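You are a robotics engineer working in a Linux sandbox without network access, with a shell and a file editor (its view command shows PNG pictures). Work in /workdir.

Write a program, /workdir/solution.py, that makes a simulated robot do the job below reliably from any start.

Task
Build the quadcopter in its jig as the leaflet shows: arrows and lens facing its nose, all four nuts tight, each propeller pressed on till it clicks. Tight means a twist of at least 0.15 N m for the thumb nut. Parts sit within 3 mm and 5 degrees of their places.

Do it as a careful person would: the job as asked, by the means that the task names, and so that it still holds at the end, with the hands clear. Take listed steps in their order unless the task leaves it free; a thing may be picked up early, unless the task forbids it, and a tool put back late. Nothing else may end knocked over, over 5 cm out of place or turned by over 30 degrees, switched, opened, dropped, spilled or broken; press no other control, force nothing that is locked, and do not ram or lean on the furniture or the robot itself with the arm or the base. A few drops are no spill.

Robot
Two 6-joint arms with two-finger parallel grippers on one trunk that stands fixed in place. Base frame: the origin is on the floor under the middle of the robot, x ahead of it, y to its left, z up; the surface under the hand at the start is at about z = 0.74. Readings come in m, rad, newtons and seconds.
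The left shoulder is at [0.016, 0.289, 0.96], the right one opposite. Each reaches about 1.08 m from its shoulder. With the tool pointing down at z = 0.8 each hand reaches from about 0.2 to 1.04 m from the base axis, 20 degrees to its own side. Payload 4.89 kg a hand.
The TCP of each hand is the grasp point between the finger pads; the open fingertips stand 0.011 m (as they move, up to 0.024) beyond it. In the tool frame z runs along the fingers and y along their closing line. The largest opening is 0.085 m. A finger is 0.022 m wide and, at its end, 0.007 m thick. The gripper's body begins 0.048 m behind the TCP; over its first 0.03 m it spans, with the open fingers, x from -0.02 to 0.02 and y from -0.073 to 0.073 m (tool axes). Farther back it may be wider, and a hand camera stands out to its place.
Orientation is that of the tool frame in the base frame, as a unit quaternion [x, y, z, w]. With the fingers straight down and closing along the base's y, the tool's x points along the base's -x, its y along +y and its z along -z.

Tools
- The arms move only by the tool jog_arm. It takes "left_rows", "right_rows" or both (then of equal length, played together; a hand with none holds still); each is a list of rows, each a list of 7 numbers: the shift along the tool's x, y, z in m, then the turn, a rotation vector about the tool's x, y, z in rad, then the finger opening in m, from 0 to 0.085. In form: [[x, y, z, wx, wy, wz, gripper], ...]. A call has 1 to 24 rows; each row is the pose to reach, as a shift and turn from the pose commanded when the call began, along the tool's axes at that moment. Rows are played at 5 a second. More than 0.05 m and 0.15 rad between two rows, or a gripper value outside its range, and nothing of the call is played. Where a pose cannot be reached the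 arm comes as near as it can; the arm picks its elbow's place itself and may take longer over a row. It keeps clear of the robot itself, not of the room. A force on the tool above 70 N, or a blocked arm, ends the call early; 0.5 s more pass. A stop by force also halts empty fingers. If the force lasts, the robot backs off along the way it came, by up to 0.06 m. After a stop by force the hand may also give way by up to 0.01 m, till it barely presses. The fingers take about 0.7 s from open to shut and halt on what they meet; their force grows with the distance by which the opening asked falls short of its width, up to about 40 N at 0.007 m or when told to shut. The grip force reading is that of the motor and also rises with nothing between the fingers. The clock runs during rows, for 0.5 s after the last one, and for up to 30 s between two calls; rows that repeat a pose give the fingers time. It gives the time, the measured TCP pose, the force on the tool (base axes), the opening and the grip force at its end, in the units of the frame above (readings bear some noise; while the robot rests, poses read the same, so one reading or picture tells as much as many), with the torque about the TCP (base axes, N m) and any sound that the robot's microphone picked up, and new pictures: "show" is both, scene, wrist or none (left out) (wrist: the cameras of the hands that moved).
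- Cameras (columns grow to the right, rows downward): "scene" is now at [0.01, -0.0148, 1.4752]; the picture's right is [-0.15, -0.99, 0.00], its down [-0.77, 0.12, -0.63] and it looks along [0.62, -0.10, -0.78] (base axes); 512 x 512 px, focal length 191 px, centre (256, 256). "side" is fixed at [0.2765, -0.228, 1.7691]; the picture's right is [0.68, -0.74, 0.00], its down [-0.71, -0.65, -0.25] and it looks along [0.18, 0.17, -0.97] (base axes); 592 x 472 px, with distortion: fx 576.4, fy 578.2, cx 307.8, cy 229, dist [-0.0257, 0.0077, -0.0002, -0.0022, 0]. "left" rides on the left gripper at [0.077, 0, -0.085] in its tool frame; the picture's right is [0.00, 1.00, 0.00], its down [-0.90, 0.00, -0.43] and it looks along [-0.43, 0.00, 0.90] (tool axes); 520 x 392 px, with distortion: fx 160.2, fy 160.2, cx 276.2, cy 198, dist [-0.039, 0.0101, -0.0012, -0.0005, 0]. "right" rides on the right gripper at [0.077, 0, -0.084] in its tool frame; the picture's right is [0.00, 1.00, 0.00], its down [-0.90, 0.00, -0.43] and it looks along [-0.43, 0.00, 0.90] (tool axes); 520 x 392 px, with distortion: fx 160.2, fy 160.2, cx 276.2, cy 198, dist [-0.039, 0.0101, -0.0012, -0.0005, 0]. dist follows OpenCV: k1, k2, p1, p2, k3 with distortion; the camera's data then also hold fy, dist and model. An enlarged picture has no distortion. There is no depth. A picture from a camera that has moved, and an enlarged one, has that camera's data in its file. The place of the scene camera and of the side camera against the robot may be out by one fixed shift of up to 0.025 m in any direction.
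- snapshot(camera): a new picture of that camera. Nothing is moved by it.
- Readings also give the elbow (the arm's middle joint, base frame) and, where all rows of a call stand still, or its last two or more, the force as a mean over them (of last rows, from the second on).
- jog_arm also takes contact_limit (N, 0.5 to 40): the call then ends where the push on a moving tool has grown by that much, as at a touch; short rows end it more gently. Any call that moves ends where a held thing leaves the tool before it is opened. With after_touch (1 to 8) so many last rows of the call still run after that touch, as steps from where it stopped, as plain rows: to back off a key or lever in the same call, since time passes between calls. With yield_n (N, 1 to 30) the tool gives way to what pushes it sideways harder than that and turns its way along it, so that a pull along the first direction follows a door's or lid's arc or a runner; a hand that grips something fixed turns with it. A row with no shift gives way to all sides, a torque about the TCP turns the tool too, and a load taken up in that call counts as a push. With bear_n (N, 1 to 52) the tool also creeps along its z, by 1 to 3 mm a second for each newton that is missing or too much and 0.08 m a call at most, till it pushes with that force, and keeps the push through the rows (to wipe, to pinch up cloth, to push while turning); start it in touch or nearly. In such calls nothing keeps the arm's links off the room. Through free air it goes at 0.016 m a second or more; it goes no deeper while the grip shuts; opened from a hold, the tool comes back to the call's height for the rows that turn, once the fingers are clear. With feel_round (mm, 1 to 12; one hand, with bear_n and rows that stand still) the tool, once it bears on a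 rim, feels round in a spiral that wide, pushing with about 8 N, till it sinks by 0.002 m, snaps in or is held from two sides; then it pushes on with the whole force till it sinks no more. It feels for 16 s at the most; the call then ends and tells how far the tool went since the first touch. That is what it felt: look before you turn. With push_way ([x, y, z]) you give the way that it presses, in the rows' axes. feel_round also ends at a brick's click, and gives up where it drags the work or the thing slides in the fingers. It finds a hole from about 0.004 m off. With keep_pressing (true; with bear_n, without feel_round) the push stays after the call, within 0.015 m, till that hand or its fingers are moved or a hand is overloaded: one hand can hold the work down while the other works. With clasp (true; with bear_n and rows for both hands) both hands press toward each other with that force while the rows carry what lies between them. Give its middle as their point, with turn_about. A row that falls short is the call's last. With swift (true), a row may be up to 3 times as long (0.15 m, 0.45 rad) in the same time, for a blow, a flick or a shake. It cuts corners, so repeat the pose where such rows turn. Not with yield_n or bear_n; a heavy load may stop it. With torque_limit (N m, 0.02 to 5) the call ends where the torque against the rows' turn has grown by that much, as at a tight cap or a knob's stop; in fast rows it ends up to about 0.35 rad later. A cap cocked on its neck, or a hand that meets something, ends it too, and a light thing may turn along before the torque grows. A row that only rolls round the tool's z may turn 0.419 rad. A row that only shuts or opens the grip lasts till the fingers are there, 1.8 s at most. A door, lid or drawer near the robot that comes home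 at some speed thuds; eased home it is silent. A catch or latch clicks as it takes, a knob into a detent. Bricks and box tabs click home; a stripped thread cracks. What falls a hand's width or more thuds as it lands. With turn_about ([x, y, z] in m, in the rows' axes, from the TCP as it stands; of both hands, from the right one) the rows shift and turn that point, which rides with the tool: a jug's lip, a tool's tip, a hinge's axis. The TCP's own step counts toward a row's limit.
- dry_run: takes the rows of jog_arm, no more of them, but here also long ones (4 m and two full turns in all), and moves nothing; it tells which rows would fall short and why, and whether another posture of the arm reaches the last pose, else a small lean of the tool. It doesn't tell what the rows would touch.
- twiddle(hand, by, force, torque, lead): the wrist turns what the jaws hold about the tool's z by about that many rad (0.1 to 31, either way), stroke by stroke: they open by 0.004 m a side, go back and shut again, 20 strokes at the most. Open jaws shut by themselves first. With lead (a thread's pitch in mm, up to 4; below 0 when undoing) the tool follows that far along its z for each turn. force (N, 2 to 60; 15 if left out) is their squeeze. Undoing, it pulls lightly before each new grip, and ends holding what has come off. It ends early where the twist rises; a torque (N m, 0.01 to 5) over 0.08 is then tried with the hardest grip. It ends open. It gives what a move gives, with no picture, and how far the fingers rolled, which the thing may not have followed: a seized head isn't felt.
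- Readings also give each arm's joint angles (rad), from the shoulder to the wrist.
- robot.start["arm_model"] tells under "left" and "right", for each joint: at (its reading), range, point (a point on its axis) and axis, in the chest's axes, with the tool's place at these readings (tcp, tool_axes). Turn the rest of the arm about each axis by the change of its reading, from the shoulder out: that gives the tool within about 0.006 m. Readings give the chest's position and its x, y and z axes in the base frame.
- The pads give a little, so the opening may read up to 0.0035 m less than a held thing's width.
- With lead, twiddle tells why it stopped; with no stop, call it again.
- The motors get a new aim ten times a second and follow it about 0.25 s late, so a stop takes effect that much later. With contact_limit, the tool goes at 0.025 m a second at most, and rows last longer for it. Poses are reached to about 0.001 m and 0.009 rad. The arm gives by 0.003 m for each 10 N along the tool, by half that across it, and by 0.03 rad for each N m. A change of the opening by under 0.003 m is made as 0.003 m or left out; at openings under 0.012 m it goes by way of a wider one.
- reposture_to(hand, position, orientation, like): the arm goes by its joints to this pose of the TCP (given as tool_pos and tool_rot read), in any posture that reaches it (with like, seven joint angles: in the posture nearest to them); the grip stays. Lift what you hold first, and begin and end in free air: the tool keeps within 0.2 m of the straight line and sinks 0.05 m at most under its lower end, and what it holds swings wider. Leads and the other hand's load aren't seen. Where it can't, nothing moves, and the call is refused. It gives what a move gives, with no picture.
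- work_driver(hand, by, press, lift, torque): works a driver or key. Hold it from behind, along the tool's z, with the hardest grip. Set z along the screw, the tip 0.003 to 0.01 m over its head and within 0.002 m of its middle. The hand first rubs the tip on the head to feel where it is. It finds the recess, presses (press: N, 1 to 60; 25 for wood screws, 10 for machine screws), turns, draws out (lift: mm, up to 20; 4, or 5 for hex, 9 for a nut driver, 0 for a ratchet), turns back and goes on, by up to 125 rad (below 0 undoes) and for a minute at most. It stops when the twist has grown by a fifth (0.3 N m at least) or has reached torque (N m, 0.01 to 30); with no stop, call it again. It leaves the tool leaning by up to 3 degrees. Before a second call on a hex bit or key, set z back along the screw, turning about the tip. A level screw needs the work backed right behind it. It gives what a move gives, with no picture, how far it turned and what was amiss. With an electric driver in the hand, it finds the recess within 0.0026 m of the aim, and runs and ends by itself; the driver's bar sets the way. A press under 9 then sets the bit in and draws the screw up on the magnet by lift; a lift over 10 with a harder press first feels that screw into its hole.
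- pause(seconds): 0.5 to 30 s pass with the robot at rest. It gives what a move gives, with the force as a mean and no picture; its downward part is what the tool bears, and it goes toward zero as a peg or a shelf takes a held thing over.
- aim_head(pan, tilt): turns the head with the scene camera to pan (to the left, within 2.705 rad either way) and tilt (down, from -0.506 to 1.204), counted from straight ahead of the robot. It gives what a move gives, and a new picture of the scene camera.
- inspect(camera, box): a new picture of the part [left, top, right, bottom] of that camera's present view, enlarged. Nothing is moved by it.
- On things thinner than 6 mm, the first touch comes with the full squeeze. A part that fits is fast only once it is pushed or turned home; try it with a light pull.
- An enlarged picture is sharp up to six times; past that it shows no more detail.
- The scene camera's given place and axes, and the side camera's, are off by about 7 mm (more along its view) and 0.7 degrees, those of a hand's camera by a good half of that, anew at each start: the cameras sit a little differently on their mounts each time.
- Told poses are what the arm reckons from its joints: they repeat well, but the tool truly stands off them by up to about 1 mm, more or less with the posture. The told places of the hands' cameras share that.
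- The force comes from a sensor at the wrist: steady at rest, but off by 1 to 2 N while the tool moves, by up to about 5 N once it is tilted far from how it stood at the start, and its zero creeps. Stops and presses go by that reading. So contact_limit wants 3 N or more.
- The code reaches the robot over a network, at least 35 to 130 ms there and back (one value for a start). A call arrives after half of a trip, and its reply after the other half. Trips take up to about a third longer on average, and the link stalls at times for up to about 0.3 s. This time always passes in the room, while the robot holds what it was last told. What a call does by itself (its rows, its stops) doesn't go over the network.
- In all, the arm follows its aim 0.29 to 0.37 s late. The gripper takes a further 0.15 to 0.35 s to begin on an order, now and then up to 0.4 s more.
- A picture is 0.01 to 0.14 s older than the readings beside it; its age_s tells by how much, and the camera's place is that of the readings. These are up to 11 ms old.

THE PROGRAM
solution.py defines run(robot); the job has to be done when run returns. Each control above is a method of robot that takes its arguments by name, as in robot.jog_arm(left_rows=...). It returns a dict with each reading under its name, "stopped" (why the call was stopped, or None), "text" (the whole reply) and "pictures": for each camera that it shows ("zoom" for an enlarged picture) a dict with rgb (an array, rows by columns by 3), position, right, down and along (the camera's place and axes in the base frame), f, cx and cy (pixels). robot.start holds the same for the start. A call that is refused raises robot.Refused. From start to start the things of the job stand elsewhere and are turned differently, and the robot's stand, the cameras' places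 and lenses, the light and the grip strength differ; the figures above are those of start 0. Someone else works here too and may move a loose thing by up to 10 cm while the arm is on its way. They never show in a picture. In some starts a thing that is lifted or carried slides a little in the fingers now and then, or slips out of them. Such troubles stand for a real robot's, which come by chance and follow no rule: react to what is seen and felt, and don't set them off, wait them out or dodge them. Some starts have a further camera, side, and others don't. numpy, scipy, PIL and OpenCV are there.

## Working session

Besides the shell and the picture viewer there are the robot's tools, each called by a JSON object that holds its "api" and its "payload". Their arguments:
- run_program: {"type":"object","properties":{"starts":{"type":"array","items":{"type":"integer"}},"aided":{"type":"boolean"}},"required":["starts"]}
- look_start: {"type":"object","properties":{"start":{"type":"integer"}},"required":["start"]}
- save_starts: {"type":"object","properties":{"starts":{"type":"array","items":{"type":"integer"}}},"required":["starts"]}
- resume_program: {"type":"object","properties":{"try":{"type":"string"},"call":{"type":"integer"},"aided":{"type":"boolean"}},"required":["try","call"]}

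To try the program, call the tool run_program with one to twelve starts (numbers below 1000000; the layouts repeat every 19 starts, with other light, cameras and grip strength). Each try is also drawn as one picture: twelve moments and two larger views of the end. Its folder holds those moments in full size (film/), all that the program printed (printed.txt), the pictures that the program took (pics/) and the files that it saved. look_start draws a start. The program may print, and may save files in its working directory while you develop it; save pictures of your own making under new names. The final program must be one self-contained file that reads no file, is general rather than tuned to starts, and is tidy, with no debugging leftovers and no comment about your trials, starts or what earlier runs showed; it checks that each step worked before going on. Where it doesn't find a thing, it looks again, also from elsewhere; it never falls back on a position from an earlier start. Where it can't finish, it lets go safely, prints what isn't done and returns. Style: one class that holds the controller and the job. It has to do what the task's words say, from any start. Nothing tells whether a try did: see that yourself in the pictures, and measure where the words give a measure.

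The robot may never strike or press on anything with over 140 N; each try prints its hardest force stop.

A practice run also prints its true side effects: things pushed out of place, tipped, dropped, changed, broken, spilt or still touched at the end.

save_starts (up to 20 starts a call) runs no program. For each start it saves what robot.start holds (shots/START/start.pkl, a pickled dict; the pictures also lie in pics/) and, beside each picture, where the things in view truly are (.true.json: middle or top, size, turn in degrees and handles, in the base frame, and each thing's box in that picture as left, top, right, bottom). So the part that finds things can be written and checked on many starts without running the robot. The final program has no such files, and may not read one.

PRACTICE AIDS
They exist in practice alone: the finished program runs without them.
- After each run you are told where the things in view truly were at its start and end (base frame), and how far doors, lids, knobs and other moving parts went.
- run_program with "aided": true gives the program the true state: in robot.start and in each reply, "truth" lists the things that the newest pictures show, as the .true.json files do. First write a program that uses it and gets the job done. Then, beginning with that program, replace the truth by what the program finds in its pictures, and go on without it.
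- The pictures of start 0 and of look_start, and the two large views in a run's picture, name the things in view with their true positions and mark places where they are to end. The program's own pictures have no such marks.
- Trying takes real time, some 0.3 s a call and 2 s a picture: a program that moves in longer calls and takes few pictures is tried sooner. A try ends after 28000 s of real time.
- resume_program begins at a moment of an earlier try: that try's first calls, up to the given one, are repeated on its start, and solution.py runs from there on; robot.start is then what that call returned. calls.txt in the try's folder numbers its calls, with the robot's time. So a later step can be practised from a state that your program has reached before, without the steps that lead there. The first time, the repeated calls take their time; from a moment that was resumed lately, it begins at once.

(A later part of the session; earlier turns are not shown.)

```bash
cd /workdir && cut -c1-230 runs/010_start0/log.txt
```

```text
   1.9 c1       # jog_arm {} right joints allow a turn about the tool's z of: [3.665, -2.269] tip z 996.0 F[ 0.7 -0.4 -0.2] w85.1 g0
   5.0 c2       # jog_arm {} left joints allow a turn about the tool's z of: [2.269, -3.665] tip z 995.5 F[ 0.2 -0.6 -0.1] w85.1 g0
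   7.1 c4       # jog_arm {} left joints allow a turn about the tool's z of: [2.269, -3.665] tip z 995.8 F[ 0.  -0.7  0. ] w85.1 g0
  10.2 c5       # jog_arm {} right joints allow a turn about the tool's z of: [2.618, -3.316] tip z 944.2 F[-0.1 -0.7 -0.5] w60.5 g0
  14.9 c7       # jog_arm {} right joints allow a turn about the tool's z of: [1.222, -4.712] tip z 835.7 F[ 0.  -0.8  0.5] w60.5 g0
  20.6 c9       # jog_arm {} right joints allow a turn about the tool's z of: [4.014, -1.92] tip z 857.7 F[ 0.6 -1.  -0.9] w60.5 g0
  21.7 c10      # jog_arm {} right joints allow a turn about the tool's z of: [4.189, -1.92] tip z 858.1 F[ 0.3 -1.4 -0.6] w60.5 g0
  25.1 c12      # jog_arm {} right joints allow a turn about the tool's z of: [2.618, -3.316] tip z 855.8 F[-0.3 -0.4 -0.2] w60.5 g0
  27.5 c14      # jog_arm {} right joints allow a turn about the tool's z of: [2.618, -3.316] tip z 832.6 F[ 0.4 -0.7  0.7] w0.0 g29
  31.2 c15      # jog_arm {'contact_limit': 4} right joints allow a turn about the tool's z of: [2.618, -3.316]|stopped in row 15 (right hand): touch tip z 766.5 F[ 0.5 -1.5 -0.5] w0.0 g30
  32.3 c16      # jog_arm {} right joints allow a turn about the tool's z of: [2.618, -3.316] tip z 769.6 F[ 0.8 -0.3 -0.3] w0.0 g28
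  34.0 c17      # jog_arm {'contact_limit': 4} right joints allow a turn about the tool's z of: [2.618, -3.316]|stopped in row 6 (right hand): touch tip z 766.8 F[0.4 0.2 0.5] w0.0 g30
  35.1 c18      # jog_arm {} right joints allow a turn about the tool's z of: [2.618, -3.316] tip z 769.7 F[ 0.4 -0.6 -0.4] w0.0 g28
  36.4 c19      # jog_arm {} right joints allow a turn about the tool's z of: [2.618, -3.316] tip z 830.0 F[ 0.4 -0.7 -1.3] w0.0 g28
  36.4 c19   calibrated right mount [2.2 2.5 0.5] frame [ 509.7 -119.7  767.3] [ 0.1  0.  -0.2]
  38.4 c20      # jog_arm {} right joints allow a turn about the tool's z of: [2.793, -3.142] tip z 172.1 F[ 0.4 -0.5  0.1] w85.1 g0
  38.4 c22     identify [-104.4 -141.1   -5.5] speed controller [-102.9 -141.9 -13.2] tilt 0.1 yaw 16.6 c0.93 s0.51 l0.14
  38.4 c23     identify [-173.2 -119.8   -5.5] thumb nut [-174.3 -121.3 -13.4] tilt 179.9 yaw 60.2 c0.86 s0.56 l0.26
  38.4 c24     identify [  41.9 -204.9   -5.5] thumb nut [40.4 -203.5 -12.1] tilt 0.1 yaw -29.1 c0.94 s0.49 l0.11
  38.4 c25     identify [  49.4 -120.1   -5.5] thumb nut [50.3 -120.1 1.3] tilt 179.9 yaw 124.1 c0.94 s0.39 l0.08
  38.4 c26     identify [-12.4  85.1  -5.5] sleeve [-15.5 80.4 -13.9] tilt 0.1 yaw 105.4 c0.92 s0.40 l0.13
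  38.4 c27     identify [ -78.1 -250.5   -5.5] green propeller [-78.0 -255.5 -4.4] tilt 0.1 yaw 90.2 c0.98 s0.41 l0.41
  38.4 c28     identify [ -37.6 -254.4   -5.5] green propeller [-38.0 -255.7 -4.4] tilt 0.1 yaw -89.8 c0.98 s0.42 l0.41
  38.4 c29     identify [-119.  -245.9   -5.5] orange propeller [-118.0 -255.1 -3.7] tilt 0.1 yaw -90.2 c0.99 s0.48 l0.48
  38.4 c30     identify [   2.7 -261.5   -5.5] orange propeller [1.7 -255.0 -3.9] tilt 0.1 yaw 89.7 c0.98 s0.51 l0.55
  44.7 c31      # jog_arm {} right joints allow a turn about the tool's z of: [2.793, -3.142] tip z 172.5 F[ 0.2 -0.6 -0.3] w85.1 g0
  44.7 c33     identify [  94.2 -275.1   -5.5] top plate [95.2 -279.3 -4.3] tilt 0.1 yaw -90.0 c1.04 s0.62 l1.81
  44.7 c34     identify [123.1 -70.2  -5.5] flight controller [124.1 -70.0 -12.3] tilt 0.1 yaw 128.3 c0.83 s0.52 l0.12
  44.7 c35     identify [ 180.7 -269.2   -5.5] camera [181.8 -270.1 -26.4] tilt 0.1 yaw 141.3 c1.37 s0.31 l0.20
  44.7 c36     identify [173.2 114.9  -5.5] sleeve [175.6 121.8 -27.9] tilt 0.1 yaw 120.7 c0.94 s0.45 l0.17
  48.5 c37      # jog_arm {} right joints allow a turn about the tool's z of: [3.142, -2.793] tip z 173.0 F[ 0.4 -0.5 -0.7] w85.1 g0
  50.7 c39      # jog_arm {} right joints allow a turn about the tool's z of: [3.316, -2.618] tip z 172.2 F[1.  0.4 0.1] w85.1 g0
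  52.4 c41      # jog_arm {} right joints allow a turn about the tool's z of: [3.665, -2.269] tip z 229.6 F[-0.1 -0.6 -0.1] w85.1 g0
  56.5 c42      # jog_arm {} left joints allow a turn about the tool's z of: [3.665, -2.443] tip z 959.3 F[ 0.1 -0.4 -0.2] w60.5 g0
  60.8 c44      # jog_arm {} left joints allow a turn about the tool's z of: [2.269, -3.84] tip z 838.5 F[ 0.2 -0.4 -0.2] w60.5 g0
  66.5 c46      # jog_arm {} left joints allow a turn about the tool's z of: [5.061, -0.873] tip z 860.5 F[-0.1 -0.7 -0.3] w60.5 g0
  67.6 c47      # jog_arm {} left joints allow a turn about the tool's z of: [5.236, -0.873] tip z 861.5 F[-0.1 -0.9  0.2] w60.5 g0
  71.1 c49      # jog_arm {} left joints allow a turn about the tool's z of: [3.665, -2.269] tip z 858.8 F[-0.3 -0.4 -0.3] w60.5 g0
  73.5 c51      # jog_arm {} left joints allow a turn about the tool's z of: [3.665, -2.269] tip z 834.4 F[-0.1 -0.5  0.3] w0.0 g32
  77.2 c52      # jog_arm {'contact_limit': 4} left joints allow a turn about the tool's z of: [3.665, -2.269]|stopped in row 16 (left hand): touch tip z 766.9 F[-0.6 -0.2  2.5] w0.0 g30
  78.3 c53      # jog_arm {} left joints allow a turn about the tool's z of: [3.665, -2.269] tip z 769.8 F[-0.2 -0.4 -0.4] w0.0 g32
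  80.2 c54      # jog_arm {'contact_limit': 4} left joints allow a turn about the tool's z of: [3.665, -2.269]|stopped in row 6 (left hand): touch tip z 767.0 F[ 0.1 -0.2  0.6] w0.0 g30
  81.3 c55      # jog_arm {} left joints allow a turn about the tool's z of: [3.665, -2.269] tip z 769.9 F[ 0.1 -0.4  0.2] w0.0 g32
  82.6 c56      # jog_arm {} left joints allow a turn about the tool's z of: [3.665, -2.269] tip z 830.3 F[ 0.  -0.3 -0.4] w0.0 g33
  82.6 c56   calibrated left mount [-1.7  1.1  0.7] frame [ 510.2 -119.5  767.5] [0.1 0.  0. ]
  84.6 c57      # jog_arm {} left joints allow a turn about the tool's z of: [3.665, -2.443] tip z 172.7 F[ 0.3 -0.7 -0.4] w85.1 g0
  84.6 c59     identify [-107.3  252.    -5.7] motor arm [-108.1 299.3 -4.4] tilt 0.1 yaw -90.0 c0.84 s0.55 l0.48
  84.6 c60     identify [-53.4 255.9  -5.7] motor arm [-56.4 299.0 -4.0] tilt 0.1 yaw -90.0 c0.77 s0.49 l0.55
  84.6 c61     identify [  0.4 255.5  -5.7] motor arm [-4.4 299.2 -4.6] tilt 0.1 yaw -90.0 c0.70 s0.58 l0.68
  84.6 c62     identify [-37.6 159.9  -5.7] thumb nut [-37.9 159.6 1.2] tilt 179.9 yaw 75.9 c0.93 s0.50 l0.26
  88.5 c63      # jog_arm {} left joints allow a turn about the tool's z of: [3.491, -2.618] tip z 173.3 F[-0.7 -0.7  0.5] w85.1 g0
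  88.5 c65     identify [ 47.1 243.5  -5.7] motor arm [48.4 298.1 -2.8] tilt 0.2 yaw -90.1 c0.76 s0.50 l0.39
  88.5 c66     identify [170.8 189.7  -5.7] sleeve [173.2 191.9 -28.1] tilt 0.1 yaw 48.8 c0.90 s0.49 l0.23
  88.5 c67     identify [181.1 274.8  -5.7] sleeve [184.2 279.9 -28.2] tilt 0.1 yaw -67.4 c0.94 s0.53 l0.25
  91.7 c68      # jog_arm {} left joints allow a turn about the tool's z of: [3.142, -2.793] tip z 173.3 F[-0.1 -0.6 -0.1] w85.1 g0
  91.7 c70     identify [298.5 211.6  -5.7] thumb nut [321.5 200.1 -14.5] tilt 107.8 yaw -1.1 c0.52 s0.32 l0.12
  91.7 c71     identify [284.2 212.1  -5.7] thumb nut [296.7 199.5 -13.0] tilt 109.2 yaw -19.7 c0.54 s0.28 l0.04
  94.6 c72      # jog_arm {} left joints allow a turn about the tool's z of: [3.316, -2.793] tip z 172.7 F[ 0.  -0.5 -0.2] w85.1 g0
  94.6 c73   parts: arm:4 con:1 con:1 cam:1 sle:4 pla:1 nut:6 pro:2 pro:2
  94.6 c73   == front left arm
  94.6 c73     chose right speed controller [-103.9 -141.7 -13.4] tilt 0.1 yaw 16.4 c0.93 s0.51 l0.14
  97.6 c74      # jog_arm {} left joints allow a turn about the tool's z of: [2.269, -3.665] tip z 227.7 F[-0.2 -0.5  0.2] w85.1 g0
 101.0 c75      # jog_arm {} right joints allow a turn about the tool's z of: [2.967, -2.967] tip z 83.7 F[ 0.8 -0.3 -0.2] w60.5 g0
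 101.0 c76     reloc 1 speed controller [-102.7 -142.1 -12.9] tilt 0.1 yaw 16.7 c0.93 s0.73 l0.14
 101.0 c78     plan cost 6.0 MAT w22 open 31 tilt 0 head 0.29 tip [ 2.  0. 10.] -> [-23.5 -122.1 -13.3] tilt 0.1 yaw 22.7 tilt 0 head 0.39
 105.3 c79      # jog_arm {} right joints allow a turn about the tool's z of: [4.014, -1.92] tip z 46.3 F[ 0.5  0.6 -0.3] w60.5 g0
 105.3 c80     reloc 2 speed controller [-102.3 -142.1 -13.7] tilt 0.1 yaw 16.8 c0.92 s0.67 l0.14
 105.3 c81     plan cost 6.0 MAT w22 open 31 tilt 0 head 0.29 tip [ 2.  0. 10.] -> [-23.5 -122.1 -13.3] tilt 0.1 yaw 22.7 tilt 0 head 0.39
 109.6 c82      # jog_arm {} right joints allow a turn about the tool's z of: [3.142, -2.793] tip z 40.9 F[-0.3  0.1 -0.9] w60.5 g0
 109.6 c83     reloc 3 speed controller [-102.3 -142.2 -13.7] tilt 0.1 yaw 16.7 c0.92 s0.67 l0.15
 109.6 c84     plan cost 6.0 MAT w22 open 31 tilt 0 head 0.29 tip [ 2.  0. 10.] -> [-23.5 -122.1 -13.3] tilt 0.1 yaw 22.7 tilt 0 head 0.39
 113.5 c85      # jog_arm {} right joints allow a turn about the tool's z of: [3.142, -2.793] tip z 40.9 F[-0.2  0.1 -1.1] w31.4 g0
 116.0 c86      # jog_arm {'contact_limit': 6} right joints allow a turn about the tool's z of: [3.142, -2.793] tip z -1.9 F[ 0.6  0.2 -0.4] w31.4 g0
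 117.1 c87      # jog_arm {} right joints allow a turn about the tool's z of: [3.142, -2.793] tip z -1.7 F[ 0.5  0.3 -0.7] w31.4 g0
 118.0 c88      # jog_arm {} right joints allow a turn about the tool's z of: [3.142, -2.793] tip z -0.6 F[-0.1 -0.1 -0.9] w31.4 g0
 118.0 c88     settle miss [ 0.1  0.2 -0.3]
 119.3 c89      # jog_arm {'contact_limit': 5} right joints allow a turn about the tool's z of: [3.142, -2.793] tip z -3.8 F[ 0.2  0.1 -0.7] w31.4 g0
 121.7 c90      # jog_arm {} right joints allow a turn about the tool's z of: [3.142, -2.793] tip z -3.7 F[ 0.  -0.7 -0.3] w22.1 g39
 123.4 c91      # jog_arm {'contact_limit': 15} right joints allow a turn about the tool's z of: [3.142, -2.793] tip z 21.5 F[ 0.1 -0.5 -0.6] w22.1 g39
 123.4 c91     taken F[ 0.1 -0.5 -0.6] w22.1 g39
 125.5 c92      # jog_arm {} right joints allow a turn about the tool's z of: [3.316, -2.618] tip z 26.7 F[ 0.   0.1 -0.4] w22.1 g39
 125.5 c93     inhand d [ 0.6  0.5 -0. ] [ 0.  -0.5  0. ] frame d [0. 0. 0.] sup 0.00
 127.5 c94      # jog_arm {'contact_limit': 5} right joints allow a turn about the tool's z of: [3.316, -2.618] tip z 4.4 F[ 0.2 -1.6 -1. ] w22.1 g39
 129.8 c95      # jog_arm {'contact_limit': 4} right joints allow a turn about the tool's z of: [3.316, -2.618]|stopped in row 8 (right hand): touch tip z -3.7 F[-0.7 -1.1  0.6] w22.1 g39
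 131.3 c96      # jog_arm {} right joints allow a turn about the tool's z of: [3.316, -2.618] tip z -3.7 F[-0.4 -0.8 -0.3] w30.7 g0
 133.0 c97      # jog_arm {} right joints allow a turn about the tool's z of: [3.316, -2.618] tip z 40.8 F[-0.6 -0.5 -1. ] w30.7 g0
 133.0 c97     set down speed controller [-23.2 -122.4 -13.6] tilt 0.1 yaw 22.7 c0.93 s0.51 l0.15
 133.0 c97   == front left arm
 133.0 c97     chose right flight controller [124.1 -70.0 -12.3] tilt 0.1 yaw 128.3 c0.83 s0.52 l0.12
 136.5 c98      # jog_arm {} right joints allow a turn about the tool's z of: [2.793, -3.142] tip z 85.9 F[ 0.4 -0.8 -1.5] w60.2 g0
 136.5 c99     reloc 1 flight controller [124.1 -69.7 -12.6] tilt 0.1 yaw 128.3 c0.86 s0.71 l0.15
 136.5 c101    plan cost 6.1 MAT w20 open 29 tilt 0 head 0.66 tip [ 0.  0. 10.] -> [96.6 -169.7 -13.1] tilt 0.1 yaw 112.7 tilt 0 head 0.39
 140.9 c102     # jog_arm {} right joints allow a turn about the tool's z of: [3.84, -2.094] tip z 48.1 F[-0.8  0.1 -0.5] w60.2 g0
 140.9 c103    reloc 2 flight controller [124.3 -69.9 -13.6] tilt 0.1 yaw 128.3 c0.86 s0.57 l0.13
 140.9 c104    plan cost 6.1 MAT w20 open 29 tilt 0 head 0.67 tip [ 0.  0. 10.] -> [96.6 -169.7 -13.1] tilt 0.1 yaw 112.7 tilt 0 head 0.39
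 144.7 c105     # jog_arm {} right joints allow a turn about the tool's z of: [3.491, -2.443] tip z 41.0 F[ 0.  -0.7 -0.5] w60.2 g0
 144.7 c106    reloc 3 flight controller [124.3 -70.0 -13.6] tilt 0.1 yaw 128.3 c0.85 s0.59 l0.13
 144.7 c107    plan cost 6.1 MAT w20 open 29 tilt 0 head 0.66 tip [ 0.  0. 10.] -> [96.6 -169.7 -13.1] tilt 0.1 yaw 112.7 tilt 0 head 0.39
 149.1 c108     # jog_arm {} right joints allow a turn about the tool's z of: [3.491, -2.443] tip z 41.1 F[ 0.1 -0.4 -0.7] w28.8 g0
 151.6 c109     # jog_arm {'contact_limit': 6} right joints allow a turn about the tool's z of: [3.491, -2.443] tip z -0.6 F[ 0.  -0.5 -0.3] w28.8 g0
 152.7 c110     # jog_arm {} right joints allow a turn about the tool's z of: [3.491, -2.443] tip z -0.9 F[ 0.2 -0.4 -0.3] w28.8 g0
 152.7 c110    settle miss [-0.3  0.3  0. ]
 154.0 c111     # jog_arm {'contact_limit': 5} right joints allow a turn about the tool's z of: [3.491, -2.443] tip z -4.1 F[-0.2 -0.5 -0.6] w28.8 g0
 156.1 c112     # jog_arm {} right joints allow a turn about the tool's z of: [3.491, -2.443] tip z -4.1 F[-0.2 -0.2 -0.3] w19.8 g40
 157.8 c113     # jog_arm {'contact_limit': 15} right joints allow a turn about the tool's z of: [3.491, -2.443] tip z 21.0 F[-0.9 -0.4 -1.3] w19.8 g40
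 157.8 c113    taken F[-0.9 -0.4 -1.3] w19.8 g40
 160.2 c114     # jog_arm {} right joints allow a turn about the tool's z of: [3.316, -2.618] tip z 25.9 F[ 0.4 -0.4 -0.6] w19.8 g40
 160.2 c115    inhand d [ 0.2  0.7 -0. ] [-0.   0.6  0.4] frame d [0. 0. 0.] sup 0.00
 162.2 c116     # jog_arm {'contact_limit': 5} right joints allow a turn about the tool's z of: [3.316, -2.618] tip z 4.5 F[ 0.2 -1.1 -0.6] w19.8 g40
 164.6 c117     # jog_arm {'contact_limit': 4} right joints allow a turn about the tool's z of: [3.316, -2.618]|stopped in row 8 (right hand): touch tip z -3.7 F[-0.1 -0.5  1.6] w19.8 g40
 166.1 c118     # jog_arm {} right joints allow a turn about the tool's z of: [3.316, -2.618] tip z -3.7 F[ 0.  -0.8  0.6] w28.8 g0
 167.8 c119     # jog_arm {} right joints allow a turn about the tool's z of: [3.316, -2.618] tip z 41.3 F[-0.3 -0.6 -1. ] w28.8 g0
 167.8 c119    set down flight controller [96.3 -170.7 -13.0] tilt 0.4 yaw 112.6 c0.83 s0.52 l0.13
 167.8 c119  == front left arm
 167.8 c119    chose left motor arm [47.8 298.5 -2.8] tilt 0.2 yaw -89.9 c0.76 s0.50 l0.39
 170.6 c120     # jog_arm {} right joints allow a turn about the tool's z of: [3.665, -2.269] tip z 229.5 F[-0.4 -1.1 -0.4] w28.8 g0
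 174.5 c121     # jog_arm {} left joints allow a turn about the tool's z of: [1.92, -4.189] tip z 105.2 F[-0.1 -0.4  0.6] w60.5 g0
 174.5 c122    reloc 1 motor arm [48.0 299.5 -3.2] tilt 0.1 yaw -90.0 c0.97 s0.57 l1.69
 174.5 c124    plan cost 1.7 fit w16 open 25 tilt 0 head -1.57 tip [33.   0.   1.2] -> [27.0 27.0 0.0] tilt 0.0 yaw 45.0 tilt 0 head 0.79
 176.9 c125     # jog_arm {} left joints allow a turn about the tool's z of: [1.745, -4.363] tip z 42.9 F[-0.4 -0.3  0.4] w60.5 g0
 176.9 c126    reloc 2 motor arm [48.1 299.6 -5.6] tilt 0.1 yaw -90.0 c0.91 s0.58 l0.67
 176.9 c127    plan cost 1.7 fit w16 open 25 tilt 0 head -1.57 tip [33.   0.   1.2] -> [27.0 27.0 0.0] tilt 0.0 yaw 45.0 tilt 0 head 0.79
 179.3 c128     # jog_arm {} left joints allow a turn about the tool's z of: [1.745, -4.363] tip z 40.9 F[-0.2 -0.3  0.5] w25.3 g0
 181.8 c129     # jog_arm {'contact_limit': 6} left joints allow a turn about the tool's z of: [1.745, -4.363] tip z -1.4 F[ 0.  -0.9  0.2] w25.3 g0
 182.9 c130     # jog_arm {} left joints allow a turn about the tool's z of: [1.745, -4.363] tip z -1.6 F[-0.2 -0.7  0.5] w25.3 g0
 183.8 c131     # jog_arm {} left joints allow a turn about the tool's z of: [1.745, -4.363] tip z -1.5 F[ 0.  -0.5  0.2] w25.3 g0
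 183.8 c131    settle miss [-0.   0.2  0.4]
 185.1 c132     # jog_arm {'contact_limit': 5} left joints allow a turn about the tool's z of: [1.745, -4.363] tip z -4.8 F[ 0.  -0.6  0.3] w25.3 g0
 186.8 c133     # jog_arm {} left joints allow a turn about the tool's z of: [1.745, -4.363] tip z -4.8 F[ 0.  -0.5  0.5] w16.0 g25
 188.5 c134     # jog_arm {'contact_limit': 15} left joints allow a turn about the tool's z of: [1.745, -4.363] tip z 20.5 F[ 0.1 -0.8 -0.8] w16.0 g26
 188.5 c134    taken F[ 0.1 -0.8 -0.8] w16.0 g26
 193.8 c135     # jog_arm {} left joints allow a turn about the tool's z of: [4.363, -1.571] tip z 50.2 F[-0.2 -0.8  0. ] w16.0 g26
 193.8 c136    inhand d [-1.   0.1 -0. ] [-0.  -0.3  0.1] frame d [-0. -0.  0.] sup 0.49
 195.3 c137     # jog_arm {} left joints allow a turn about the tool's z of: [4.363, -1.571] tip z 50.4 F[ 0.  -0.6 -0.3] w16.0 g25
 195.3 c137    settle miss [ 0.5  0.5 -0.1]
 199.8 c138     # jog_arm {'contact_limit': 7} left joints allow a turn about the tool's z of: [4.363, -1.571] tip z 0.2 F[-1.1  0.2  5.2] w16.0 g25
 199.8 c138    lowered to -0.3 (rest 0.0) F[-1.1  0.2  5.2] w16.0 g25
 201.7 c139     # jog_arm {} left joints allow a turn about the tool's z of: [4.363, -1.571] tip z 0.4 F[ 0.2 -0.7  0.1] w25.3 g0
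 203.5 c140     # jog_arm {} left joints allow a turn about the tool's z of: [4.363, -1.571] tip z 43.4 F[-0.4 -0.4 -0.1] w25.3 g0
 203.5 c141    examine motor arm [26.8 26.1 0.0] tilt 0.0 yaw 45.4 c0.89 s0.54 l1.00 d [-0.2 -0.9  0. ]
 203.5 c141  == speed controller
 203.5 c141    chose right speed controller [-24.2 -122.4 -13.9] tilt 0.1 yaw 22.5 c0.93 s0.51 l0.15
 207.7 c142     # jog_arm {} left joints allow a turn about the tool's z of: [2.269, -3.665] tip z 227.9 F[ 0.2 -0.6  0. ] w25.3 g0
 210.8 c143     # jog_arm {} right joints allow a turn about the tool's z of: [3.316, -2.793] tip z 83.2 F[-0.2 -0.3  0.1] w59.5 g0
 210.8 c144    reloc 1 speed controller [-23.5 -122.2 -13.2] tilt 0.1 yaw 22.6 c0.92 s0.73 l0.15
 210.8 c146    plan cost 3.0 fit w22 open 31 tilt 0 head 0.39 tip [ 0.  0. 10.] -> [0.0 0.0 0.0] tilt 0.0 yaw 0.0 tilt 0 head -0.00
 213.6 c147     # jog_arm {} right joints allow a turn about the tool's z of: [3.316, -2.618] tip z 40.9 F[-0.9 -1.1 -0.6] w59.5 g0
 213.6 c148    reloc 2 speed controller [-23.3 -122.1 -13.2] tilt 0.2 yaw 22.6 c0.91 s0.70 l0.16
 213.6 c149    plan cost 3.0 fit w22 open 31 tilt 0 head 0.39 tip [ 0.  0. 10.] -> [0.0 0.0 0.0] tilt 0.0 yaw 0.0 tilt 0 head -0.00
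 216.1 c150     # jog_arm {} right joints allow a turn about the tool's z of: [3.316, -2.618] tip z 41.0 F[-0.6 -1.1 -0.5] w30.7 g0
 218.7 c151     # jog_arm {'contact_limit': 6} right joints allow a turn about the tool's z of: [3.316, -2.618] tip z -0.9 F[ 0.2 -0.3  0. ] w30.7 g0
 219.8 c152     # jog_arm {} right joints allow a turn about the tool's z of: [3.316, -2.618] tip z -0.8 F[ 0.  -0.3 -0.1] w30.7 g0
 219.8 c152    settle miss [0.1 0.5 0.4]
 221.1 c153     # jog_arm {'contact_limit': 5} right joints allow a turn about the tool's z of: [3.316, -2.618] tip z -3.7 F[-0.2 -0.1  0.2] w30.7 g0
 223.2 c154     # jog_arm {} right joints allow a turn about the tool's z of: [3.316, -2.618] tip z -3.7 F[-0.3  0.2  0.2] w22.1 g39
 224.9 c155     # jog_arm {'contact_limit': 15} right joints allow a turn about the tool's z of: [3.316, -2.618] tip z 21.0 F[-0.4 -0.6 -0.8] w22.1 g39
 224.9 c155    taken F[-0.4 -0.6 -0.8] w22.1 g39
 227.2 c156     # jog_arm {} right joints allow a turn about the tool's z of: [2.618, -3.316] tip z 59.1 F[ 0.1 -0.5 -0.9] w22.1 g39
 227.2 c157    inhand d [0.2 0.1 0. ] [-0.  -0.8  0.5] frame d [-0.1 -0.6 -0. ] sup 0.50
 228.7 c158     # jog_arm {} right joints allow a turn about the tool's z of: [2.618, -3.316] tip z 58.9 F[ 0.3 -0.4 -0.8] w22.1 g39
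 229.6 c159     # jog_arm {} right joints allow a turn about the tool's z of: [2.618, -3.316] tip z 59.8 F[ 0.3 -0.6 -1.1] w22.1 g40
 230.5 c160     # jog_arm {} right joints allow a turn about the tool's z of: [2.618, -3.316] tip z 59.8 F[ 0.4 -0.7 -1.2] w22.1 g39
 230.5 c160    settle miss [ 0.5  0.3 -0.1]
 235.2 c161     # jog_arm {'contact_limit': 7} right joints allow a turn about the tool's z of: [2.618, -3.316]|stopped in row 19 (right hand): touch tip z 9.3 F[-0.2  0.8  0.4] w22.1 g39
 235.2 c161    lowered to -0.4 (rest 0.0) F[-0.2  0.8  0.4] w22.1 g39
 236.5 c162     # jog_arm {} right joints allow a turn about the tool's z of: [2.618, -3.316] tip z 9.3 F[-0.6  0.4 -0.3] w30.7 g0
 238.2 c163     # jog_arm {} right joints allow a turn about the tool's z of: [2.618, -3.316] tip z 53.9 F[-0.7 -0.9 -1.1] w30.7 g0
 238.2 c164    examine speed controller [-1.0 -0.2 -0.0] tilt 0.0 yaw 0.4 c0.89 s0.68 l1.00 d [-1.  -0.2 -0. ]
 238.2 c164  == camera
 238.2 c164    chose right camera [181.8 -270.1 -26.4] tilt 0.1 yaw 141.3 c1.37 s0.31 l0.20
 243.9 c165     # jog_arm {} right joints allow a turn about the tool's z of: [5.585, -0.349] tip z 76.7 F[ 0.  -0.5 -0.4] w60.2 g0
 243.9 c166    reloc 1 camera [182.7 -270.4 1.0] tilt 179.9 yaw 141.9 c1.48 s0.53 l0.11
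 243.9 c168    plan cost 30.4 MAT w24 open 33 tilt 55 head -0.67 tip [ 9.7  0.  14.9] -> [-28.5 -126.1 4.6] tilt 90.0 yaw -69.9 tilt 35 head 0.00
 251.0 c169     # jog_arm {} right joints allow a turn about the tool's z of: [2.793, -3.316] tip z 88.9 F[-0.8  0.1 -0.5] w60.2 g0
 252.7 c170     # jog_arm {} right joints allow a turn about the tool's z of: [2.443, -3.491] tip z 39.9 F[-1.2 -0.4 -0.5] w60.2 g0
 252.7 c171    reloc 2 camera [182.7 -270.6 -27.2] tilt 0.1 yaw 142.1 c1.33 s0.47 l0.14
 252.7 c172    plan cost 2.1 fit w24 open 33 tilt 0 head 2.48 tip [ 0.  0. 12.] -> [55.0 0.0 0.0] tilt 0.0 yaw 0.0 tilt 0 head -0.00
 258.9 c173     # jog_arm {} right joints allow a turn about the tool's z of: [5.236, -0.698] tip z 88.5 F[ 0.   0.  -1.4] w60.2 g0
 260.9 c174     # jog_arm {} right joints allow a turn about the tool's z of: [5.585, -0.349] tip z 29.7 F[ 0.5 -0.1 -0.4] w60.2 g0
 260.9 c175    reloc 3 camera [182.8 -270.6 -27.4] tilt 0.1 yaw 142.1 c1.28 s0.49 l0.17
 260.9 c176    plan cost 2.1 fit w24 open 33 tilt 0 head 2.48 tip [ 0.  0. 12.] -> [55.0 0.0 0.0] tilt 0.0 yaw 0.0 tilt 0 head -0.00
 264.2 c177     # jog_arm {} right joints allow a turn about the tool's z of: [5.585, -0.349] tip z 29.8 F[ 0.6  0.  -0.2] w32.6 g0
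 266.7 c178     # jog_arm {'contact_limit': 6} right joints allow a turn about the tool's z of: [5.585, -0.349] tip z -11.9 F[ 0.7  0.1 -0.6] w32.6 g0
 267.8 c179     # jog_arm {} right joints allow a turn about the tool's z of: [5.585, -0.349] tip z -12.0 F[ 0.7  0.  -0.6] w32.6 g0
 268.7 c180     # jog_arm {} right joints allow a turn about the tool's z of: [5.585, -0.349] tip z -13.0 F[ 0.3 -0.1 -0.9] w32.6 g0
 268.7 c180    settle miss [ 0.1 -0.3 -0. ]
 270.0 c181     # jog_arm {'contact_limit': 5} right joints allow a turn about the tool's z of: [5.585, -0.349] tip z -16.3 F[0.9 0.6 0.2] w32.6 g0
 272.1 c182     # jog_arm {} right joints allow a turn about the tool's z of: [5.585, -0.349] tip z -16.2 F[ 0.8  0.3 -0.1] w24.0 g39
 273.9 c183     # jog_arm {'contact_limit': 15} right joints allow a turn about the tool's z of: [5.585, -0.349] tip z 8.8 F[ 0.4 -0.7 -0.4] w24.0 g39
 273.9 c183    taken F[ 0.4 -0.7 -0.4] w24.0 g39
 279.4 c184     # jog_arm {} right joints allow a turn about the tool's z of: [2.618, -3.316] tip z 61.5 F[ 0.  -0.8 -1. ] w24.0 g39
 279.4 c185    inhand d [-0.3  0.1  1.4] [-0.  -1.7 -0.2] frame d [-0.2  0.1  0. ] sup 0.55
 280.8 c186     # jog_arm {} right joints allow a turn about the tool's z of: [2.618, -3.316] tip z 62.3 F[ 0.1  0.9 -1.4] w24.0 g39
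 281.7 c187     # jog_arm {} right joints allow a turn about the tool's z of: [2.618, -3.316] tip z 63.3 F[-0.1  0.3 -0.8] w24.0 g39
 282.6 c188     # jog_arm {} right joints allow a turn about the tool's z of: [2.618, -3.316] tip z 63.3 F[ 0.1 -0.1 -1. ] w24.0 g39
 282.6 c188    settle miss [ 0.1 -0.1 -0.1]
 287.0 c189     # jog_arm {'contact_limit': 7} right joints allow a turn about the tool's z of: [2.618, -3.316]|stopped in row 19 (right hand): touch tip z 17.1 F[-0.8 -0.1  1.5] w24.0 g39
 287.0 c189    lowered to 3.9 (rest 0.0) F[-0.8 -0.1  1.5] w24.0 g39
 295.2 c190     # jog_arm {'bear_n': 9, 'feel_round': 3} right joints allow a turn about the tool's z of: [2.618, -3.316]|the right tool went since the first touch: [0.0013, -0.0028, -0.008]|stopped in row 2 (right hand): it sank 
 295.2 c190    lowered to -4.4 (rest 0.0) F[ 0.  -0.2  1.9] w24.0 g39
 296.7 c191     # jog_arm {} right joints allow a turn about the tool's z of: [2.618, -3.316] tip z 7.8 F[ 0.1 -0.1 -0.5] w32.6 g0
 298.4 c192     # jog_arm {} right joints allow a turn about the tool's z of: [2.618, -3.316] tip z 53.3 F[ 0.2 -0.5 -0.5] w32.6 g0
 298.4 c193    examine camera [55.2 -0.5 -0.0] tilt 0.0 yaw -0.1 c1.08 s0.60 l1.00 d [ 0.2 -0.5 -0. ]
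 298.4 c193  == front left propeller
 298.4 c193    chose right green propeller [-38.0 -255.7 -4.4] tilt 0.1 yaw -89.8 c0.98 s0.42 l0.41
 302.6 c194     # jog_arm {} right joints allow a turn about the tool's z of: [1.745, -4.189] tip z 90.2 F[ 0.5  0.1 -0.8] w59.5 g0
 302.6 c195    reloc 1 green propeller [-37.1 -256.1 -3.9] tilt 0.1 yaw -89.7 c0.96 s0.32 l0.34
 302.6 c197    plan cost 2.8 fit w15 open 24 tilt 0 head -1.57 tip [0. 0. 2.] -> [91.8 91.8 25.6] tilt 0.0 yaw 45.0 tilt 0 head 0.78
 305.2 c198     # jog_arm {} right joints allow a turn about the tool's z of: [1.571, -4.363] tip z 40.4 F[ 0.7 -0.3 -0.5] w59.5 g0
 305.2 c199    reloc 2 green propeller [-37.3 -256.7 -24.0] tilt 0.1 yaw -90.6 c0.89 s0.17 l0.22
 305.2 c199    plan None
 310.1 c200     # jog_arm {} right joints allow a turn about the tool's z of: [3.142, -2.793] tip z 91.9 F[-0.2  0.9 -0.1] w59.5 g0
 310.1 c201    reloc 1 orange propeller [3.0 -256.0 -3.2] tilt 0.1 yaw -90.3 c0.80 s0.38 l0.27
 310.1 c202    plan None
 313.6 c203     # jog_arm {} right joints allow a turn about the tool's z of: [4.189, -1.745] tip z 54.3 F[ 0.3  0.7 -0.2] w59.5 g0
 313.6 c204    reloc 2 orange propeller [3.1 -256.0 -3.2] tilt 0.1 yaw -90.3 c0.82 s0.38 l0.37
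 313.6 c204    plan None
 313.6 c204    plan None
 313.6 c204  !! SETBACK in advance : the orange propeller cannot be moved aside
 313.6 c204  RECOVER; last located orange propeller [3.1 -256.0 -3.2] tilt 0.1 yaw -90.3 c0.82 s0.38 l0.37
 316.4 c205     # jog_arm {'contact_limit': 15} right joints allow a turn about the tool's z of: [4.189, -1.745] tip z 85.7 F[ 0.3 -1.2 -1.2] w59.5 g0
 319.0 c206     # jog_arm {} right joints allow a turn about the tool's z of: [3.142, -2.793] tip z 153.1 F[-0.6  0.  -0.2] w85.1 g0
 319.0 c207  == front left propeller
 319.0 c207    chose right green propeller [-78.0 -255.5 -4.4] tilt 0.1 yaw 90.2 c0.98 s0.41 l0.41
 323.0 c208     # jog_arm {} right joints allow a turn about the tool's z of: [1.92, -4.014] tip z 91.3 F[ 0.2  0.  -0.8] w60.5 g0
 323.0 c209    reloc 1 green propeller [-76.7 -255.9 -4.1] tilt 0.1 yaw -89.7 c0.96 s0.33 l0.35
 323.0 c211    identify [ -36.7 -241.2   -5.5] green propeller [-36.8 -256.0 -4.4] tilt 0.1 yaw 90.2 c0.94 s0.33 l0.36
 323.0 c212    plan cost 2.8 fit w15 open 24 tilt 0 head -1.57 tip [0. 0. 2.] -> [91.8 91.8 25.6] tilt 0.0 yaw 45.0 tilt 0 head 0.78
 325.8 c213     # jog_arm {} right joints allow a turn about the tool's z of: [1.745, -4.363] tip z 40.5 F[-0.2 -0.1 -1. ] w60.5 g0
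 325.8 c214    reloc 2 green propeller [-77.1 -256.3 -22.9] tilt 0.1 yaw -90.2 c0.91 s0.17 l0.25
 325.8 c214    plan None
 330.8 c215     # jog_arm {} right joints allow a turn about the tool's z of: [3.142, -2.793] tip z 90.8 F[-0.2 -0.4 -1.2] w60.5 g0
 330.8 c216    reloc 1 green propeller [-37.0 -255.8 -4.3] tilt 0.1 yaw 90.3 c0.96 s0.31 l0.35
 330.8 c217    plan None
 334.3 c218     # jog_arm {} right joints allow a turn about the tool's z of: [4.189, -1.745] tip z 53.1 F[-0.3 -0.4 -0.8] w60.5 g0
 334.3 c219    reloc 2 green propeller [-36.9 -256.1 -4.7] tilt 0.1 yaw 90.2 c0.97 s0.35 l0.36
 334.3 c219    plan None
 334.3 c219    plan None
 334.3 c219  !! SETBACK in advance : the green propeller cannot be moved aside
 334.3 c219  RECOVER; last located green propeller [-36.9 -256.1 -4.7] tilt 0.1 yaw 90.2 c0.97 s0.35 l0.36
 337.3 c220     # jog_arm {'contact_limit': 15} right joints allow a turn about the tool's z of: [4.189, -1.745] tip z 85.2 F[ 0.1 -0.9  0.1] w60.5 g0
 339.9 c221     # jog_arm {} right joints allow a turn about the tool's z of: [3.316, -2.793] tip z 152.9 F[-0.1  0.1 -0.9] w85.1 g0
 339.9 c222  == front left propeller
 339.9 c222    chose right green propeller [-36.9 -256.1 -4.7] tilt 0.1 yaw 90.2 c0.94 s0.33 l0.36
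 343.9 c223     # jog_arm {} right joints allow a turn about the tool's z of: [1.745, -4.189] tip z 89.9 F[ 0.   0.6 -0.7] w60.5 g0
 343.9 c224    reloc 1 green propeller [-37.0 -256.0 -4.6] tilt 0.1 yaw 90.3 c0.96 s0.32 l0.35
 343.9 c226    plan cost 2.8 fit w15 open 24 tilt 0 head -1.57 tip [0. 0. 2.] -> [91.8 91.8 25.6] tilt 0.0 yaw -135.0 tilt 0 head 0.78
 346.5 c227     # jog_arm {} right joints allow a turn about the tool's z of: [1.571, -4.363] tip z 39.8 F[ 0.3 -0.8 -0.7] w60.5 g0
 346.5 c228    reloc 2 green propeller [-37.1 -256.4 -23.6] tilt 0.1 yaw -90.7 c0.89 s0.18 l0.23
 346.5 c228    plan None
 351.7 c229     # jog_arm {} right joints allow a turn about the tool's z of: [3.142, -2.793] tip z 72.8 F[-0.4 -0.6  0. ] w60.5 g0
 351.7 c230    reloc 1 green propeller [-77.9 -256.4 -21.4] tilt 0.1 yaw -90.0 c0.88 s0.20 l0.09
 351.7 c232    identify [ -37.3 -255.6   -5.5] green propeller [-37.2 -255.9 -4.1] tilt 0.1 yaw 90.2 c0.95 s0.33 l0.39
 351.7 c232    plan None
 356.0 c233     # jog_arm {} right joints allow a turn about the tool's z of: [4.363, -1.745] tip z 36.1 F[ 0.4 -0.5 -0.6] w60.5 g0
 356.0 c234    reloc 2 green propeller [-77.0 -256.4 -4.1] tilt 0.1 yaw 90.2 c0.96 s0.37 l0.34
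 356.0 c234    plan None
 356.0 c234    plan None
 356.0 c234  !! SETBACK in advance : the green propeller cannot be moved aside
 359.7 c235     # jog_arm {'contact_limit': 15} right joints allow a turn about the tool's z of: [4.363, -1.745] tip z 85.4 F[ 0.  -0.1 -0.9] w60.5 g0
 362.0 c236     # jog_arm {} right joints allow a turn about the tool's z of: [3.665, -2.269] tip z 226.3 F[ 0.2 -0.4 -1.1] w60.5 g0
 362.0 c236  END real 349 s
```

```bash
cd /workdir; ls; wc -l src/*.py dev/*.py
```

```text
build.sh
dev
old
pics
runs
shots
solution.py
src
start0
view
   319 src/a_geom.py
   259 src/b_vision.py
   246 src/c_kit.py
   290 src/d_bench.py
   627 src/e_job.py
    47 dev/base.py
    36 dev/cal0.py
    37 dev/cal9.py
    52 dev/col.py
    16 dev/col2.py
    11 dev/ds.py
    41 dev/e1.py
    56 dev/e2.py
    31 dev/e3.py
    17 dev/e4.py
    34 dev/e5.py
    16 dev/fing.py
    16 dev/fing2.py
    19 dev/fing3.py
    21 dev/lib.py
    25 dev/m_frame.py
     8 dev/m_leaf.py
    37 dev/m_parts.py
    29 dev/m_prop.py
    60 dev/meas.py
     9 dev/mlog.py
   119 dev/proto.py
    33 dev/proto2.py
    26 dev/r0.py
     7 dev/r1.py
     7 dev/t_col.py
    30 dev/t_loc.py
    20 dev/t_prop.py
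    42 dev/t_setup.py
    31 dev/t_spot.py
    98 dev/trace.py
    11 dev/tw_short.py
    36 dev/util.py
     9 dev/v9.py
  2828 total
```

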